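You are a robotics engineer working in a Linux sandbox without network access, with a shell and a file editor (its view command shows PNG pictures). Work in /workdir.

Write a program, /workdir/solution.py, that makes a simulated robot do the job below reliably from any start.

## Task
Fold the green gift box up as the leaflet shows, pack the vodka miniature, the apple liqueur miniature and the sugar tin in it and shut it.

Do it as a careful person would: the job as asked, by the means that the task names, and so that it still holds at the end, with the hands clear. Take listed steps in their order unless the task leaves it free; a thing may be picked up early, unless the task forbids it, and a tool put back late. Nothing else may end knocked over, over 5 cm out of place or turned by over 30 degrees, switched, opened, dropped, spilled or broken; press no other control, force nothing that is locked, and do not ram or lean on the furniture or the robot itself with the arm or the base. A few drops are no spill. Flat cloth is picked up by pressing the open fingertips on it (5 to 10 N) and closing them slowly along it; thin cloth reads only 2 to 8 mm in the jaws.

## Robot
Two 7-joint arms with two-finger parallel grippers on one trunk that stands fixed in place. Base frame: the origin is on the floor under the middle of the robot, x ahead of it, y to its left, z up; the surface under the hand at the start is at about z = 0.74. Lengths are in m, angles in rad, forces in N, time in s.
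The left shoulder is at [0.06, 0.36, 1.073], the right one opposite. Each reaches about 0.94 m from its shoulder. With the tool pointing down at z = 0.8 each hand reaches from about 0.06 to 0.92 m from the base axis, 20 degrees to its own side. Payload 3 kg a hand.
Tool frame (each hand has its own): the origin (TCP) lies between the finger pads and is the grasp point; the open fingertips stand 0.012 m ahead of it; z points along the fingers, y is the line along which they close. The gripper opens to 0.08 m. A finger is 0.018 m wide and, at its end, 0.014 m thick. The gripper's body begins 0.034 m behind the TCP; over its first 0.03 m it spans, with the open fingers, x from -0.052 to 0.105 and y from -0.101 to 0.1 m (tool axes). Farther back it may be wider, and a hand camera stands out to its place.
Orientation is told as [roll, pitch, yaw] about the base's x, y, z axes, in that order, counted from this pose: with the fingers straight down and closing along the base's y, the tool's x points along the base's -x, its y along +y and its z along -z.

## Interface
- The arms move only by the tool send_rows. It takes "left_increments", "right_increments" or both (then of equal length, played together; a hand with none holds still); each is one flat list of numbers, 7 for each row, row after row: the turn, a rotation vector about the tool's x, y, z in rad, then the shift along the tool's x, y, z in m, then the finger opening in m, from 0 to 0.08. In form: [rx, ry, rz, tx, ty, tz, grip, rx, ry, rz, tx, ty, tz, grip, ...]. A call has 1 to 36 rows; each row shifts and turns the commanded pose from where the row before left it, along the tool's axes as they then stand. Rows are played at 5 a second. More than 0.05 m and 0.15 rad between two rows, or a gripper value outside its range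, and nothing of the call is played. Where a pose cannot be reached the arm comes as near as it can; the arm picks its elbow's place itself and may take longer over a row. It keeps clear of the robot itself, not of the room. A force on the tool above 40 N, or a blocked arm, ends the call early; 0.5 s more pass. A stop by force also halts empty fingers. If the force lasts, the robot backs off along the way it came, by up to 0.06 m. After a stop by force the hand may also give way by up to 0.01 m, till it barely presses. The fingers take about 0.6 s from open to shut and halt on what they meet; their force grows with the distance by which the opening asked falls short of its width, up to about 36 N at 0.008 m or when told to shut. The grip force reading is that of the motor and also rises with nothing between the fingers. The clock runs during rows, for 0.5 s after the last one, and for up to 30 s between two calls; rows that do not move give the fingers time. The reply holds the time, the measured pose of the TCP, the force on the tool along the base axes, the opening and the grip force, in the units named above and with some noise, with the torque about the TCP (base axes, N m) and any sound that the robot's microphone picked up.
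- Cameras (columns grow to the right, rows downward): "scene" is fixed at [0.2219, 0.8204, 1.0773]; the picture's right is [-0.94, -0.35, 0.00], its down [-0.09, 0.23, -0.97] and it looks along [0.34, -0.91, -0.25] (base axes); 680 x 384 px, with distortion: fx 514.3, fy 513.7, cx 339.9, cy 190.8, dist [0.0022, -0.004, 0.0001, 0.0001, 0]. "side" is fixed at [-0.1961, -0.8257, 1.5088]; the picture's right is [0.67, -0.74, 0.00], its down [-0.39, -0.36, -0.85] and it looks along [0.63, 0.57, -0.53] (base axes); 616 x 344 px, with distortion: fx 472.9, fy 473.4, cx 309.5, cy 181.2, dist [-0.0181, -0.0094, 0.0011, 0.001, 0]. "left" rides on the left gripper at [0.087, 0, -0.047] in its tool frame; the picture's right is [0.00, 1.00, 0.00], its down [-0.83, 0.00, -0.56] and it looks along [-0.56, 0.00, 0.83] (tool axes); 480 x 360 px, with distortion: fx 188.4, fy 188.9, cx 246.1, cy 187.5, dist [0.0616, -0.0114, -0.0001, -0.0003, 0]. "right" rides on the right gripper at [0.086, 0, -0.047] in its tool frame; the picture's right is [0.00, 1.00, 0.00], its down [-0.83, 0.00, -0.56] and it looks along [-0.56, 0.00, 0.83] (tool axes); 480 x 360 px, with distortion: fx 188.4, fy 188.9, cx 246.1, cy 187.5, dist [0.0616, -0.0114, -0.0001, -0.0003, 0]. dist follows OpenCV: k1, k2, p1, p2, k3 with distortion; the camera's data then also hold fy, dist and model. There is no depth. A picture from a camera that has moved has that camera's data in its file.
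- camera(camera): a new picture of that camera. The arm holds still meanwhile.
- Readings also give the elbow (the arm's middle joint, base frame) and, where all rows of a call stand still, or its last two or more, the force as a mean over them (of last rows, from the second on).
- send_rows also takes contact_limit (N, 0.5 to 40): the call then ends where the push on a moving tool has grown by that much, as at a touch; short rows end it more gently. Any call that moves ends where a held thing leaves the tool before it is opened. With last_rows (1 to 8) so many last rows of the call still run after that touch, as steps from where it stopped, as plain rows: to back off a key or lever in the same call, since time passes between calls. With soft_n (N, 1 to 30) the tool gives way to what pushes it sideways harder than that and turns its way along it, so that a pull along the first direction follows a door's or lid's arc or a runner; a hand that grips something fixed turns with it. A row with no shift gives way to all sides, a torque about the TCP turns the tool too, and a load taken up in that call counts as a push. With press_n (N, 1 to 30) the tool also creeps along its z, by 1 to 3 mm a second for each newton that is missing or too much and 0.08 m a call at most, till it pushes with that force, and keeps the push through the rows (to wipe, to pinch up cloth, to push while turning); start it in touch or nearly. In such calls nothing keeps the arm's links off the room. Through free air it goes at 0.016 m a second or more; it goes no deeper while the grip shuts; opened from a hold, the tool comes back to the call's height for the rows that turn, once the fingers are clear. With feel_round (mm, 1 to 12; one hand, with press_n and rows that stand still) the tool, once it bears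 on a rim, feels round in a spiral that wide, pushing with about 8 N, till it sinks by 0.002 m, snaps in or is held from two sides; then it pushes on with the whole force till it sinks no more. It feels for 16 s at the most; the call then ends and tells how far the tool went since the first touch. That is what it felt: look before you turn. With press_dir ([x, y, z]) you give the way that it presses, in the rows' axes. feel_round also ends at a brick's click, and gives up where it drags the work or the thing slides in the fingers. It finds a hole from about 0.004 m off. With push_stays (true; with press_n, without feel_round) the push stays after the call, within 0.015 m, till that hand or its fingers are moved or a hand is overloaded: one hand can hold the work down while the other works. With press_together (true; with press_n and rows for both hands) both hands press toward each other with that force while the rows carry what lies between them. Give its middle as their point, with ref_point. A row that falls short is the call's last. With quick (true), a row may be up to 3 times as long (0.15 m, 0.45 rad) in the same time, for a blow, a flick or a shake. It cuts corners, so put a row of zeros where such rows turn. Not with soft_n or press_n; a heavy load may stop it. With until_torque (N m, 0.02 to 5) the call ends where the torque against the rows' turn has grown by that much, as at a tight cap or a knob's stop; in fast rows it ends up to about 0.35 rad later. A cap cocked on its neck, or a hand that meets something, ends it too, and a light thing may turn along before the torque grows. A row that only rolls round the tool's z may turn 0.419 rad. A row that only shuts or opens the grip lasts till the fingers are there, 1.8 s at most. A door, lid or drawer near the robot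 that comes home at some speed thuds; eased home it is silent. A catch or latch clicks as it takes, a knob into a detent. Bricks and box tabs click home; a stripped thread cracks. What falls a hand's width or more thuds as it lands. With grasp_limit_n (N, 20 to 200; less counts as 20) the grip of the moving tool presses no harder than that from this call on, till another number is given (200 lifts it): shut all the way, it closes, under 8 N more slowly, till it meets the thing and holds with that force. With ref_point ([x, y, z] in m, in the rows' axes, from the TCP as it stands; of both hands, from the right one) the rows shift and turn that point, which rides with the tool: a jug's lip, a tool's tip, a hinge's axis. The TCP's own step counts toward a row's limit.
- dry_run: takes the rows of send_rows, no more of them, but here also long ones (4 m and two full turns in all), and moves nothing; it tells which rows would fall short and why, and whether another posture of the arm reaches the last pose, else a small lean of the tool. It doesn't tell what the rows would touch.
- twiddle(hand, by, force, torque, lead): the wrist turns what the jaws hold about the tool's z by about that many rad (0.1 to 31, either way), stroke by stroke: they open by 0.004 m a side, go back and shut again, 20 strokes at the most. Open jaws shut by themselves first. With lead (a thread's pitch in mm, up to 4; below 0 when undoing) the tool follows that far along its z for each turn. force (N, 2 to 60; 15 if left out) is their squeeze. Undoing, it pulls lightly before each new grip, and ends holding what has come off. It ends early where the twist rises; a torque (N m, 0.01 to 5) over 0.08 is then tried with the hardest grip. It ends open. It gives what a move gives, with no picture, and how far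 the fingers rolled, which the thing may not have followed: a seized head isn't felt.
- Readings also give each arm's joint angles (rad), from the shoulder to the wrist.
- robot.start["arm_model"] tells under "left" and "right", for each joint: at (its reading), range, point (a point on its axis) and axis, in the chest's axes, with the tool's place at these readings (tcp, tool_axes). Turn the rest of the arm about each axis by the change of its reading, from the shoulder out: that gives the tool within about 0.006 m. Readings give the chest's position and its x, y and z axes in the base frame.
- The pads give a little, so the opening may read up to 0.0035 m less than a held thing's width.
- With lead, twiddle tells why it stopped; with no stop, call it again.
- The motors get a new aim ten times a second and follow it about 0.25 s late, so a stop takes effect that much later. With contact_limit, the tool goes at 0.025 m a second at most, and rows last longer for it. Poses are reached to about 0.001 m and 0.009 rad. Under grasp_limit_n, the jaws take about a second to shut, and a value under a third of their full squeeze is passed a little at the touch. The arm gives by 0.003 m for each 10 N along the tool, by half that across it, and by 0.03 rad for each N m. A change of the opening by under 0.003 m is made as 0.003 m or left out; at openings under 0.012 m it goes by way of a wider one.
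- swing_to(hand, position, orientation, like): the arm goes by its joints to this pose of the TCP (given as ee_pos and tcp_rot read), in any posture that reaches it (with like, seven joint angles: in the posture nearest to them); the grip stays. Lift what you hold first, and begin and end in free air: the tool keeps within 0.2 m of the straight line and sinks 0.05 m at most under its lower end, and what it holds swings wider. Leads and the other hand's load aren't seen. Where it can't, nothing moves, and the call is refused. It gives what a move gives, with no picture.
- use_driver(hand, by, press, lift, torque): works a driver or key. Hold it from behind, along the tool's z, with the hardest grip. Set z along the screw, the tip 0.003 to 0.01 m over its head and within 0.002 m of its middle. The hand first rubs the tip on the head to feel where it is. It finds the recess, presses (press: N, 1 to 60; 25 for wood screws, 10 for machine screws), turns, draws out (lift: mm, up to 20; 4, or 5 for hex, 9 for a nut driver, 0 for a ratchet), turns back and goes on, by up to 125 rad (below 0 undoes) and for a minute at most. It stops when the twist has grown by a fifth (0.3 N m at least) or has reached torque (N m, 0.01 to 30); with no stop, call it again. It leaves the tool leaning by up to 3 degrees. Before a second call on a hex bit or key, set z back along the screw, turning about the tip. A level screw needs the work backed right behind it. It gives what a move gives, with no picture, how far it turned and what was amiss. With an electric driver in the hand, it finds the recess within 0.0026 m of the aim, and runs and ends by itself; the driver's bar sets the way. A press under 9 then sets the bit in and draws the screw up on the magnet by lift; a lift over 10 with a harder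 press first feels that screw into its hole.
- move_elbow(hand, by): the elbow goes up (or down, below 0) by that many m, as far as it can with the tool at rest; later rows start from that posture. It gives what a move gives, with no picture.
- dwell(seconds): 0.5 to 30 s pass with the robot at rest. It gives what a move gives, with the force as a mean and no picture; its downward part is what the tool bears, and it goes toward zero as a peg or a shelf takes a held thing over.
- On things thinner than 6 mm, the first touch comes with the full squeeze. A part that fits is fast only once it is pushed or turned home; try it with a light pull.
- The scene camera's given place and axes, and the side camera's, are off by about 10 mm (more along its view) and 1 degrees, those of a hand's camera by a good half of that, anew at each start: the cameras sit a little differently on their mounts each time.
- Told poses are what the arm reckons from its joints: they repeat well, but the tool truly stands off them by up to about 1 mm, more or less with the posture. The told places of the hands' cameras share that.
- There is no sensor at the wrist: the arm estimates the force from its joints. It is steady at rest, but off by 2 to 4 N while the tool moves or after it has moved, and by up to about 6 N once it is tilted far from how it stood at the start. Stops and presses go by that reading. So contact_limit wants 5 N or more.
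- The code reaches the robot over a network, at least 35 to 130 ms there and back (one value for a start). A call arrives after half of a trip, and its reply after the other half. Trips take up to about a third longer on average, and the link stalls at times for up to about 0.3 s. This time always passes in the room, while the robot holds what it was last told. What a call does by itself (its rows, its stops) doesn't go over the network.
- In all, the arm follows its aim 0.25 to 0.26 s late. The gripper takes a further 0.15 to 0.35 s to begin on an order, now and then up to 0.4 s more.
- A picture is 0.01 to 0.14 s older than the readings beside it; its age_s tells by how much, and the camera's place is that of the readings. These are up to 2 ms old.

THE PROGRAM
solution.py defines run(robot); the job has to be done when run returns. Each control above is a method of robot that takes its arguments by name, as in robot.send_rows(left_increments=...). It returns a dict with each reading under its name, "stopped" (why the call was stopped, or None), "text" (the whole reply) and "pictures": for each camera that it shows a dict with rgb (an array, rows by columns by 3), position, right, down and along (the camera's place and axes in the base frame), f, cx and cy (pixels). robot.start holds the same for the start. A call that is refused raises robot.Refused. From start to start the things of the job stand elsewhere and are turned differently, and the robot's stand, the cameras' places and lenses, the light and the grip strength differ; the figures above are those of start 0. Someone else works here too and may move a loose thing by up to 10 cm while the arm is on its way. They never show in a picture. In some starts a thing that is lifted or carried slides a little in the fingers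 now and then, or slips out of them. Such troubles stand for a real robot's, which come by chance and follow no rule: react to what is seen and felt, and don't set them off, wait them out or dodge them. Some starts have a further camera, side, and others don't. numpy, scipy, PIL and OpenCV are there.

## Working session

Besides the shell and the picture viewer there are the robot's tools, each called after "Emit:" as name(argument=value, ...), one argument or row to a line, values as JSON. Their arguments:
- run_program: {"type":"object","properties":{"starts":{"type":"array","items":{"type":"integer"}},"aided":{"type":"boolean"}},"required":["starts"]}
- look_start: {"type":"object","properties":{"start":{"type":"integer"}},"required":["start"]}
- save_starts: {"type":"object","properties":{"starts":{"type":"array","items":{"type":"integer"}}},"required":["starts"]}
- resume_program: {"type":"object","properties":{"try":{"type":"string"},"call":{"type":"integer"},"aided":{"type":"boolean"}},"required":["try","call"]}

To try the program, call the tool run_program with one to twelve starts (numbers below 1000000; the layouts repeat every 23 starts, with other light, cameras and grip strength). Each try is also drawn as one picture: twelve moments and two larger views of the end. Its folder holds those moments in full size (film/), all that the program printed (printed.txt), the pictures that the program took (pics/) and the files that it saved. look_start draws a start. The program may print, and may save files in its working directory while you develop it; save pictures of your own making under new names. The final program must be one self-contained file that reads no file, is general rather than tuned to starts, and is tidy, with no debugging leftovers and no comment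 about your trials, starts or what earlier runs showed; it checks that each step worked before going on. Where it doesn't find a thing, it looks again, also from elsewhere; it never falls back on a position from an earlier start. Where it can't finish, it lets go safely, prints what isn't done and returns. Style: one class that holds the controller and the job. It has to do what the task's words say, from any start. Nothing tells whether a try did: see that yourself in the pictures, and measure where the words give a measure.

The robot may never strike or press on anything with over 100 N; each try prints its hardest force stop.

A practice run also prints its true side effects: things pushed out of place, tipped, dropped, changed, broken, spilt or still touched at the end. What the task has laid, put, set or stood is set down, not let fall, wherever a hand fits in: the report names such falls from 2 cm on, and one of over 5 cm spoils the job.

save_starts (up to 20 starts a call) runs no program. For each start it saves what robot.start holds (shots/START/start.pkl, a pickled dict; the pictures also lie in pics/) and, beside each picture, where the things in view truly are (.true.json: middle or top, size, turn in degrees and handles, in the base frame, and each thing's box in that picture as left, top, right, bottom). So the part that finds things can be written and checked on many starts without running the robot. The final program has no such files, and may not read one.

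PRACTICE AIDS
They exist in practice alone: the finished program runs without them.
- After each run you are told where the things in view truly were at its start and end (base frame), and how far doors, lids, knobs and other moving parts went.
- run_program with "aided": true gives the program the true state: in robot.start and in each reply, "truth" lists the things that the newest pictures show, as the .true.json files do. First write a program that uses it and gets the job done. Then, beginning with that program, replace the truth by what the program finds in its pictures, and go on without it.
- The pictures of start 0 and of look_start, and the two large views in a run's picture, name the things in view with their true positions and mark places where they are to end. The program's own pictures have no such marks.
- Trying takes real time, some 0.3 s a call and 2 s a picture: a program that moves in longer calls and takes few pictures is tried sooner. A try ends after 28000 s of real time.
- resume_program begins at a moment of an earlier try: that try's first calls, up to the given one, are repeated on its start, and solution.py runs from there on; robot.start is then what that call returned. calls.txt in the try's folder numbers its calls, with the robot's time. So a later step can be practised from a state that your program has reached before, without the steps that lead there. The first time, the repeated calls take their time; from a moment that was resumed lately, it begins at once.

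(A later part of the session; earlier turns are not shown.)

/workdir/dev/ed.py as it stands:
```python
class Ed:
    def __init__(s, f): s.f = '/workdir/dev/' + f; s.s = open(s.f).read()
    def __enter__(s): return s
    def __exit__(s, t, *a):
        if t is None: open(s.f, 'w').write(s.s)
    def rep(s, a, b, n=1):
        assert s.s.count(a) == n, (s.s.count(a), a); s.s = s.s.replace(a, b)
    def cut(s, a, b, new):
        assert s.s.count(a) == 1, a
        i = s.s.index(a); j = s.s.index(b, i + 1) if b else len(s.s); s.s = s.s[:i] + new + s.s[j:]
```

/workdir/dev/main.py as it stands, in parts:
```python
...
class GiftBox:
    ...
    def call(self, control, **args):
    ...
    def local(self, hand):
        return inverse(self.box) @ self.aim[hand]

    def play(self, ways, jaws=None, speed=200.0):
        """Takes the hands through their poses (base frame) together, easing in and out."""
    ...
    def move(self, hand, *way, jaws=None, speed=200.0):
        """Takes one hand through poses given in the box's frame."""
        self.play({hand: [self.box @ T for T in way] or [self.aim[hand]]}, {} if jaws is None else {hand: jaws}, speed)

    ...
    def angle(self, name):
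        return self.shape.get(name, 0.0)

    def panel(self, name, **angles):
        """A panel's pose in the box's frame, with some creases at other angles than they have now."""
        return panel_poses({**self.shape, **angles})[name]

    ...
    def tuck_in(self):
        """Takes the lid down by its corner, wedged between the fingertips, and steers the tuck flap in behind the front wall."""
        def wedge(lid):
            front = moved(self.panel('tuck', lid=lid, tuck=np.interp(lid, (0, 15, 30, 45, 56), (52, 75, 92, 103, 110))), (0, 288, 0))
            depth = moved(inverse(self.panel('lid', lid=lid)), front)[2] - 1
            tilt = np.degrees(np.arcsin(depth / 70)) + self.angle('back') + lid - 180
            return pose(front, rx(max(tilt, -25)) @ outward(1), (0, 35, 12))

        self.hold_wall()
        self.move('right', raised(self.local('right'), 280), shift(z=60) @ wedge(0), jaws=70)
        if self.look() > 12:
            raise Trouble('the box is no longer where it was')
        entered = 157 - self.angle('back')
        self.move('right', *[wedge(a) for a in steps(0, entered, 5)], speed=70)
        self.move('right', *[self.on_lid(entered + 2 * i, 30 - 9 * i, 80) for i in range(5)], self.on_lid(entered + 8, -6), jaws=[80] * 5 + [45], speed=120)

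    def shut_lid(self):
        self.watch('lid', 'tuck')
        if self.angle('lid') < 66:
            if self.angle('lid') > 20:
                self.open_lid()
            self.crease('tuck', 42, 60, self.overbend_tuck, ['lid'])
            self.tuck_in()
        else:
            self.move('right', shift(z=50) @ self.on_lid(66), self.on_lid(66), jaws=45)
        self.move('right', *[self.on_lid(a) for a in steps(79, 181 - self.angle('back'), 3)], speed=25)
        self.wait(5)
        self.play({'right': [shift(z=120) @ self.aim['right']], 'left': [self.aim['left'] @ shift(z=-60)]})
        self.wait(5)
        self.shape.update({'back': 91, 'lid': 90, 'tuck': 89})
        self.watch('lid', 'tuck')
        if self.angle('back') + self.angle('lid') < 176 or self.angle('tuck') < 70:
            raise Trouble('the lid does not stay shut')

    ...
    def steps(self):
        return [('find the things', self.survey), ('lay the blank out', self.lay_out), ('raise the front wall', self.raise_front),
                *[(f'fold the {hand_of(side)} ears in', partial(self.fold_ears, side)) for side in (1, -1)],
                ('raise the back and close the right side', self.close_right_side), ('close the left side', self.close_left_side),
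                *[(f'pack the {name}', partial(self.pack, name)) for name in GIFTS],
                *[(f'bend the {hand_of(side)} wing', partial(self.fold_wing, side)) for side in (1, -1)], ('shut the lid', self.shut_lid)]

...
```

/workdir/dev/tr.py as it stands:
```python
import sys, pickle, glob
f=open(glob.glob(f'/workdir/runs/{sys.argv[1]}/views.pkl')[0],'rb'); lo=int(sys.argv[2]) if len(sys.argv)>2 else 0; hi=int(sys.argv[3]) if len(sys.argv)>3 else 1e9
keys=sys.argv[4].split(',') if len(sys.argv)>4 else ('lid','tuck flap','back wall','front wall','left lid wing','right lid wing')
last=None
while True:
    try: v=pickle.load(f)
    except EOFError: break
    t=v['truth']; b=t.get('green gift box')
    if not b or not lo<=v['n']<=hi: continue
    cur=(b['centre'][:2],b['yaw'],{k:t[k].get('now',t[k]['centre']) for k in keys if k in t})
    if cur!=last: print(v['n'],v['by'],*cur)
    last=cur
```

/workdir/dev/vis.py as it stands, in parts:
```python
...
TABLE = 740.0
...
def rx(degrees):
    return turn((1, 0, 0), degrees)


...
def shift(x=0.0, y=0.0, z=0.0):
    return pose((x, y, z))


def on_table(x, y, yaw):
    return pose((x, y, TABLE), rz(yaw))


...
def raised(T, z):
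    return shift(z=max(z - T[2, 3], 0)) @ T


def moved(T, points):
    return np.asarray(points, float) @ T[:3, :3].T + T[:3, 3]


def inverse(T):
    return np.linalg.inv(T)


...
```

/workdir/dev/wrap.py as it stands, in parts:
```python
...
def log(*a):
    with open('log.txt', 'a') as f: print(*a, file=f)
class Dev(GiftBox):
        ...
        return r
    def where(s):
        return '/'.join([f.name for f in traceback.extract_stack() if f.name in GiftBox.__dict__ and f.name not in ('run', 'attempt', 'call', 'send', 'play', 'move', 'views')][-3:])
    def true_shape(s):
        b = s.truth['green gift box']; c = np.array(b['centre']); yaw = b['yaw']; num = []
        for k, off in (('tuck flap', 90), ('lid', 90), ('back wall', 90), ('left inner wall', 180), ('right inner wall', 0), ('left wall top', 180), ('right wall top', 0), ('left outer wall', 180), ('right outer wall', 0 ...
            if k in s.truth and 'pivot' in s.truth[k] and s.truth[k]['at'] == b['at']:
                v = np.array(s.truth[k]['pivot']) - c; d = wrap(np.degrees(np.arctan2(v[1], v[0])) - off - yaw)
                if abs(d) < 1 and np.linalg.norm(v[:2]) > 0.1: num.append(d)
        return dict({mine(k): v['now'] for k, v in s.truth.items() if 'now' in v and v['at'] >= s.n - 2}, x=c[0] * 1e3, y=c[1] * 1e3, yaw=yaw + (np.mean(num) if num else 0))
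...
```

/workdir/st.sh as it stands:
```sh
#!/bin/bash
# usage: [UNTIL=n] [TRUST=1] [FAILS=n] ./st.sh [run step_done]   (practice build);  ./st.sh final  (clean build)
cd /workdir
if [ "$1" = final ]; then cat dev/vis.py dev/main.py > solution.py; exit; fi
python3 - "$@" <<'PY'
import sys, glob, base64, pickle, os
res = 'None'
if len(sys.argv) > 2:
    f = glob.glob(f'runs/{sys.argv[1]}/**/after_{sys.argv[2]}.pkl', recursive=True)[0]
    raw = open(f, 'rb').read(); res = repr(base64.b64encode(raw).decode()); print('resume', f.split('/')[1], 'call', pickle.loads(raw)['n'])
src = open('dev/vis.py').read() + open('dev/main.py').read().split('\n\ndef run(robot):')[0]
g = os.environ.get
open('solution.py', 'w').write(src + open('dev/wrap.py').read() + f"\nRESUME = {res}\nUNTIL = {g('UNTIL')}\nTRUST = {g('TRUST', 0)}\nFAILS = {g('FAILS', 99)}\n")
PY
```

```bash
cd /workdir; grep -v come_in runs/068_start20/log.txt | cut -c1-170 | grep -E "LOOK|tuck_in|shut_lid l|wait"; python3 dev/tr.py 068_start20 0 999 "lid,tuck flap,back wall,front wall"
```

```text
#207 LOOK shut_lid/watch/look 0.83 1.2s d=[-0.1 -1.  -0.3] F=90.7+4.0 tuck=44.5+0.2 lid=48.7-0.5 rw=94.4-4.2
#212 shut_lid/open_lid/wait l [-115    0   72] w=69.9 F=[-1 -1 15] r [ 20  42 225] w=0.0 F=[ 3 -1  1] 
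#222 LOOK open_lid/watch/look 0.79 1.0s d=[-0.3 -1.1 -0.3] tuck=43.5-0.8 lid=5.6-1.3 rw=94.4-3.9
#223 shut_lid/tuck_in/hold_wall l [-115    1   77] w=69.9 F=[-1 -1  0] r [225 -10 280] w=79.6 F=[1 2 1] 
#224 shut_lid/tuck_in/hold_wall l [-114    0   73] w=69.9 F=[-1 -2 16] r [225 -10 280] w=79.6 F=[0 2 1] 
#225 shut_lid/tuck_in l [-115    0   73] w=69.9 F=[-1 -2 15] r [172   7 278] w=69.5 F=[-1  0  1] 
#227 shut_lid/tuck_in l [-115    0   72] w=69.9 F=[-1 -3 16] r [ 40  51 271] w=69.5 F=[1 3 1] 
#229 shut_lid/tuck_in l [-115    1   72] w=69.9 F=[-2 -2 16] r [  5  62 268] w=69.5 F=[5 2 2] 
#231 shut_lid/tuck_in l [-115    1   72] w=69.9 F=[-2 -2 16] r [  1  63 269] w=69.5 F=[2 0 1] 
#234 LOOK shut_lid/tuck_in/look 0.54 0.4s d=[-0.9  0.1  0.1] rw=94.4-3.2
#235 shut_lid/tuck_in l [-113    1   72] w=69.9 F=[-2 -3 16] r [  0  67 222] w=69.5 F=[0 1 2] 
#237 shut_lid/tuck_in l [-113    1   72] w=69.9 F=[-2 -2 16] r [  0  46 196] w=69.5 F=[3 4 1] 
#239 shut_lid/tuck_in l [-113    1   72] w=69.9 F=[-2 -2 15] r [  1  22 175] w=69.7 F=[2 4 4] 
#241 shut_lid/tuck_in l [-113    1   72] w=69.9 F=[-2 -2 15] r [  0   4 148] w=69.9 F=[3 1 4] 
#243 shut_lid/tuck_in l [-113    1   72] w=69.9 F=[-2 -2 15] r [  0  -7 132] w=69.9 F=[2 0 5] 
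#245 shut_lid/tuck_in l [-113    1   72] w=69.9 F=[-2 -1 14] r [  0 -13 117] w=70.1 F=[ 1 -1  5] 
#247 shut_lid/tuck_in l [-114    1   73] w=69.9 F=[-2 -1 14] r [  1 -17 102] w=70.1 F=[ 1 -2  5] 
#249 shut_lid/tuck_in l [-114    1   72] w=69.9 F=[-1 -2 13] r [  0 -20  92] w=69.9 F=[ 3 -2  7] 
#251 shut_lid/tuck_in l [-113    1   72] w=69.9 F=[-1 -1 12] r [  1 -21  87] w=69.9 F=[ 2 -2  5] 
#253 shut_lid/tuck_in l [-113    2   72] w=69.7 F=[-2 -2 12] r [  1 -24  94] w=80.0 F=[ 1 -1  1] 
#255 shut_lid/tuck_in l [-113    1   72] w=70.1 F=[-2  0 13] r [  1 -20 102] w=79.8 F=[2 2 2] 
#257 shut_lid/tuck_in l [-113    1   72] w=70.1 F=[-1  0 12] r [  0 -17 106] w=79.6 F=[5 0 6] 
#259 shut_lid/tuck_in l [-113    1   72] w=70.1 F=[-2  0 12] r [  1  -4 100] w=44.5 F=[0 1 3] 
#261 shut_lid/tuck_in l [-113    1   72] w=70.1 F=[-1  0 12] r [ 1 -2 99] w=44.3 F=[1 0 4] 
#263 shut_lid l [-113    1   72] w=70.1 F=[-2  0 12] r [  1 -10  78] w=44.5 F=[1 1 3] 
#264 shut_lid/wait l [-113    1   72] w=70.1 F=[-2  0 12] r [  1 -11  78] w=44.5 F=[0 1 2] 
#265 shut_lid l [-150    1  114] w=69.9 F=[ 1  0 -1] r [  1 -10 197] w=44.5 F=[0 3 0] 
#266 shut_lid/wait l [-150    1  114] w=69.9 F=[ 1  0 -1] r [  1 -10 196] w=44.5 F=[0 3 0] 
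#274 LOOK shut_lid/watch/look 0.69 1.2s d=[ 0.2 -2.9  0. ] tuck=89.0+13.1 lid=90.6-1.0 rw=94.4-3.2
#275 wait l [-230   -8  170] w=80.0 F=[ 0 -1 -2] r [220 -20 280] w=79.4 F=[1 1 2] 
#276 wait l [-230   -8  170] w=80.0 F=[ 0 -1 -2] r [220 -20 280] w=79.4 F=[1 1 2] 
199  [0.514, 0.036] -81.0 {'lid': 48.7, 'tuck flap': 44.5, 'back wall': -0.0, 'front wall': 90.7}
206 shut_lid/watch/look [0.514, 0.036] -81.0 {'lid': 48.7, 'tuck flap': 44.5, 'back wall': 91.2, 'front wall': 90.7}
221 open_lid/watch/look [0.514, 0.036] -81.0 {'lid': 5.6, 'tuck flap': 43.5, 'back wall': 89.3, 'front wall': 90.6}
226 shut_lid/tuck_in [0.514, 0.036] -81.0 {'lid': 5.6, 'tuck flap': 43.5, 'back wall': 89.4, 'front wall': 90.6}
238 shut_lid/tuck_in [0.514, 0.036] -81.0 {'lid': 13.1, 'tuck flap': 49.7, 'back wall': 89.5, 'front wall': 90.6}
240 shut_lid/tuck_in [0.514, 0.036] -81.0 {'lid': 23.0, 'tuck flap': 64.1, 'back wall': 89.7, 'front wall': 90.6}
242 shut_lid/tuck_in [0.514, 0.036] -81.0 {'lid': 34.8, 'tuck flap': 82.8, 'back wall': 89.7, 'front wall': 90.6}
244 shut_lid/tuck_in [0.514, 0.036] -81.0 {'lid': 44.7, 'tuck flap': 91.7, 'back wall': 89.7, 'front wall': 90.6}
246 shut_lid/tuck_in [0.515, 0.036] -81.0 {'lid': 54.4, 'tuck flap': 99.7, 'back wall': 89.6, 'front wall': 90.6}
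248 shut_lid/tuck_in [0.515, 0.035] -80.0 {'lid': 64.2, 'tuck flap': 105.0, 'back wall': 89.5, 'front wall': 90.6}
250 shut_lid/tuck_in [0.517, 0.035] -80.0 {'lid': 70.9, 'tuck flap': 103.1, 'back wall': 89.5, 'front wall': 90.6}
252 shut_lid/tuck_in [0.518, 0.035] -79.0 {'lid': 73.8, 'tuck flap': 102.2, 'back wall': 89.5, 'front wall': 90.6}
254 shut_lid/tuck_in [0.518, 0.035] -79.0 {'lid': 73.0, 'tuck flap': 100.9, 'back wall': 89.7, 'front wall': 89.8}
256 shut_lid/tuck_in [0.518, 0.035] -79.0 {'lid': 72.8, 'tuck flap': 100.9, 'back wall': 89.8, 'front wall': 89.5}
258 shut_lid/tuck_in [0.518, 0.035] -79.0 {'lid': 74.7, 'tuck flap': 100.2, 'back wall': 90.1, 'front wall': 89.3}
260 shut_lid/tuck_in [0.518, 0.035] -79.0 {'lid': 78.1, 'tuck flap': 98.3, 'back wall': 89.7, 'front wall': 89.3}
273 shut_lid/watch/look [0.518, 0.035] -79.0 {'lid': 90.6, 'tuck flap': 89.0, 'back wall': 90.8, 'front wall': 89.4}
```

```bash
cd /workdir
cd dev; python3 - <<'E'
from ed import Ed
with Ed('main.py') as e:
    e.rep("""            front = moved(self.panel('tuck', lid=lid, tuck=np.interp(lid, (0, 15, 30, 45, 56), (52, 75, 92, 103, 110))), (0, 288, 0))
""","""            tuck = 111 - (111 - self.angle('tuck')) * np.interp(lid, (self.angle('lid'), 56), (1, 0)) ** 1.5
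            front = moved(self.panel('tuck', lid=lid, tuck=tuck), (0, 287, 0))
""")
    e.rep("shift(z=60) @ wedge(0), jaws=70)", "shift(z=60) @ wedge(self.angle('lid')), jaws=70)")
    e.rep("for a in steps(0, entered, 5)]", "for a in steps(self.angle('lid'), entered, 5)]")
    e.rep("""            self.tuck_in()
        else:""","""            self.tuck_in()
        else:""")
    e.rep("""        self.move('right', *[wedge(a) for a in steps(self.angle('lid'), entered, 5)], speed=70)
""","""        self.move('right', *[wedge(a) for a in steps(self.angle('lid'), entered, 5)], speed=70)
        self.shape.update({'lid': 40, 'tuck': 62})
""")
with Ed('wrap.py') as e:
    e.rep("""    def where(s):""","""    def play(s, *a, **k):
        super().play(*a, **k)
        if s.truth and s.where().endswith('tuck_in') and s.aim['right'][2, 3] < TABLE + 120:
            s.call('camera', camera='scene'); t = s.true_shape(); log(f'#{s.n} TUCK', (inverse(s.box) @ on_table(t['x'], t['y'], t['yaw']))[:2, 3], {k: t[k] for k in ('lid', 'tuck', 'front') if k in t})
    def where(s):""")
E
cd ..; ./st.sh final; python3 dev/dry.py 22 5 3 20 11 0 10 21 2>&1 | grep -v "The box is" | cut -c1-400; FAILS=5 ./st.sh
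```

```text
22 calls 274 t 579 [454.  62. -93.]    pry_front[0, 11, 40]
5 calls 275 t 582 [494. 168. -87.]    tuck_in[16, 48, 39]
3 calls 313 t 644 [446.  58. -87.]    sugar tin leaning=True fault 0 tilt 0 pry_front[0, 11, 40] overbend_front_ear {'left shoulder': 295} vodka miniature leaning=True fault 0 tilt 20
20 calls 317 t 669 [478.  38. -87.]    sugar tin leaning=True fault 0 tilt 0 pry_front[0, 11, 40]
11 calls 283 t 598 [390. 202. -93.]    pry_front {'right stand': 126} pry_front {'right stand': 128} pry_front[0, 11, 40] overbend_front {'right stand': 121} hold_front {'left shoulder': 289} hover {'left shoulder': 276} leave_front {'left shoulder': 277} overbend_front_ear {'left shoulder': 254} overbend_front_ear[10, 71, 44] close_right_side {'left shoulder': 273}
0 calls 300 t 627 [518. 112. -93.]    sugar tin leaning=True fault 0 tilt 0
10 calls 306 t 634 [470. 108. -87.]    sugar tin leaning=True fault 0 tilt 0
21 calls 289 t 611 [470.  10. -90.]    pry_front[0, 11, 40] vodka miniature leaning=True fault 0 tilt 14
```

```bash
cd /workdir/dev; python3 - <<'E'
from ed import Ed
with Ed('main.py') as e:
    e.rep("rx(max(tilt, -25))", "rx(max(tilt, -20))")
    e.rep("raised(self.local('right'), 280), shift(z=60) @ wedge", "raised(self.local('right'), 270), shift(z=45) @ wedge")
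E
cd ..; (python3 dev/dry.py 1 2 4 5 6 7 8 9 2>&1 | grep -v "The box is" | cut -c1-400) & (python3 dev/dry.py 12 13 14 15 16 17 18 19 2>&1 | grep -v "The box is" | cut -c1-400 > /tmp/o2); wait; cat /tmp/o2; FAILS=5 ./st.sh
```

```text
1 calls 274 t 576 [470.  30. -90.]    pry_front[0, 11, 40]
2 calls 275 t 582 [470.  -2. -87.]    pry_front[0, 11, 40]
4 calls 274 t 579 [454. 142. -93.]   
5 calls 275 t 582 [494. 168. -87.]   
6 calls 274 t 577 [510.  -0. -90.]    pry_front[0, 11, 40]
7 calls 275 t 580 [470.  88. -87.]   
8 calls 275 t 581 [438.  40. -90.]    pry_front[0, 11, 40]
9 calls 275 t 579 [438. 102. -93.]    pry_front[0, 11, 40]
12 calls 274 t 578 [462.  30. -90.]    pry_front[0, 11, 40]
13 calls 269 t 569 [520.  38. -85.]    pry_front[0, 11, 40]
14 calls 275 t 579 [462.  -0. -90.]    pry_front[0, 11, 40]
15 calls 275 t 582 [470. 110. -90.]   
16 calls 274 t 579 [462. 100. -90.]   
17 calls 274 t 580 [422. 122. -93.]    pry_front[0, 11, 40] overbend_front_ear {'left shoulder': 279}
18 calls 274 t 578 [502.  60. -90.]    pry_front[0, 11, 40]
19 calls 286 t 606 [446. 142. -93.]   
```

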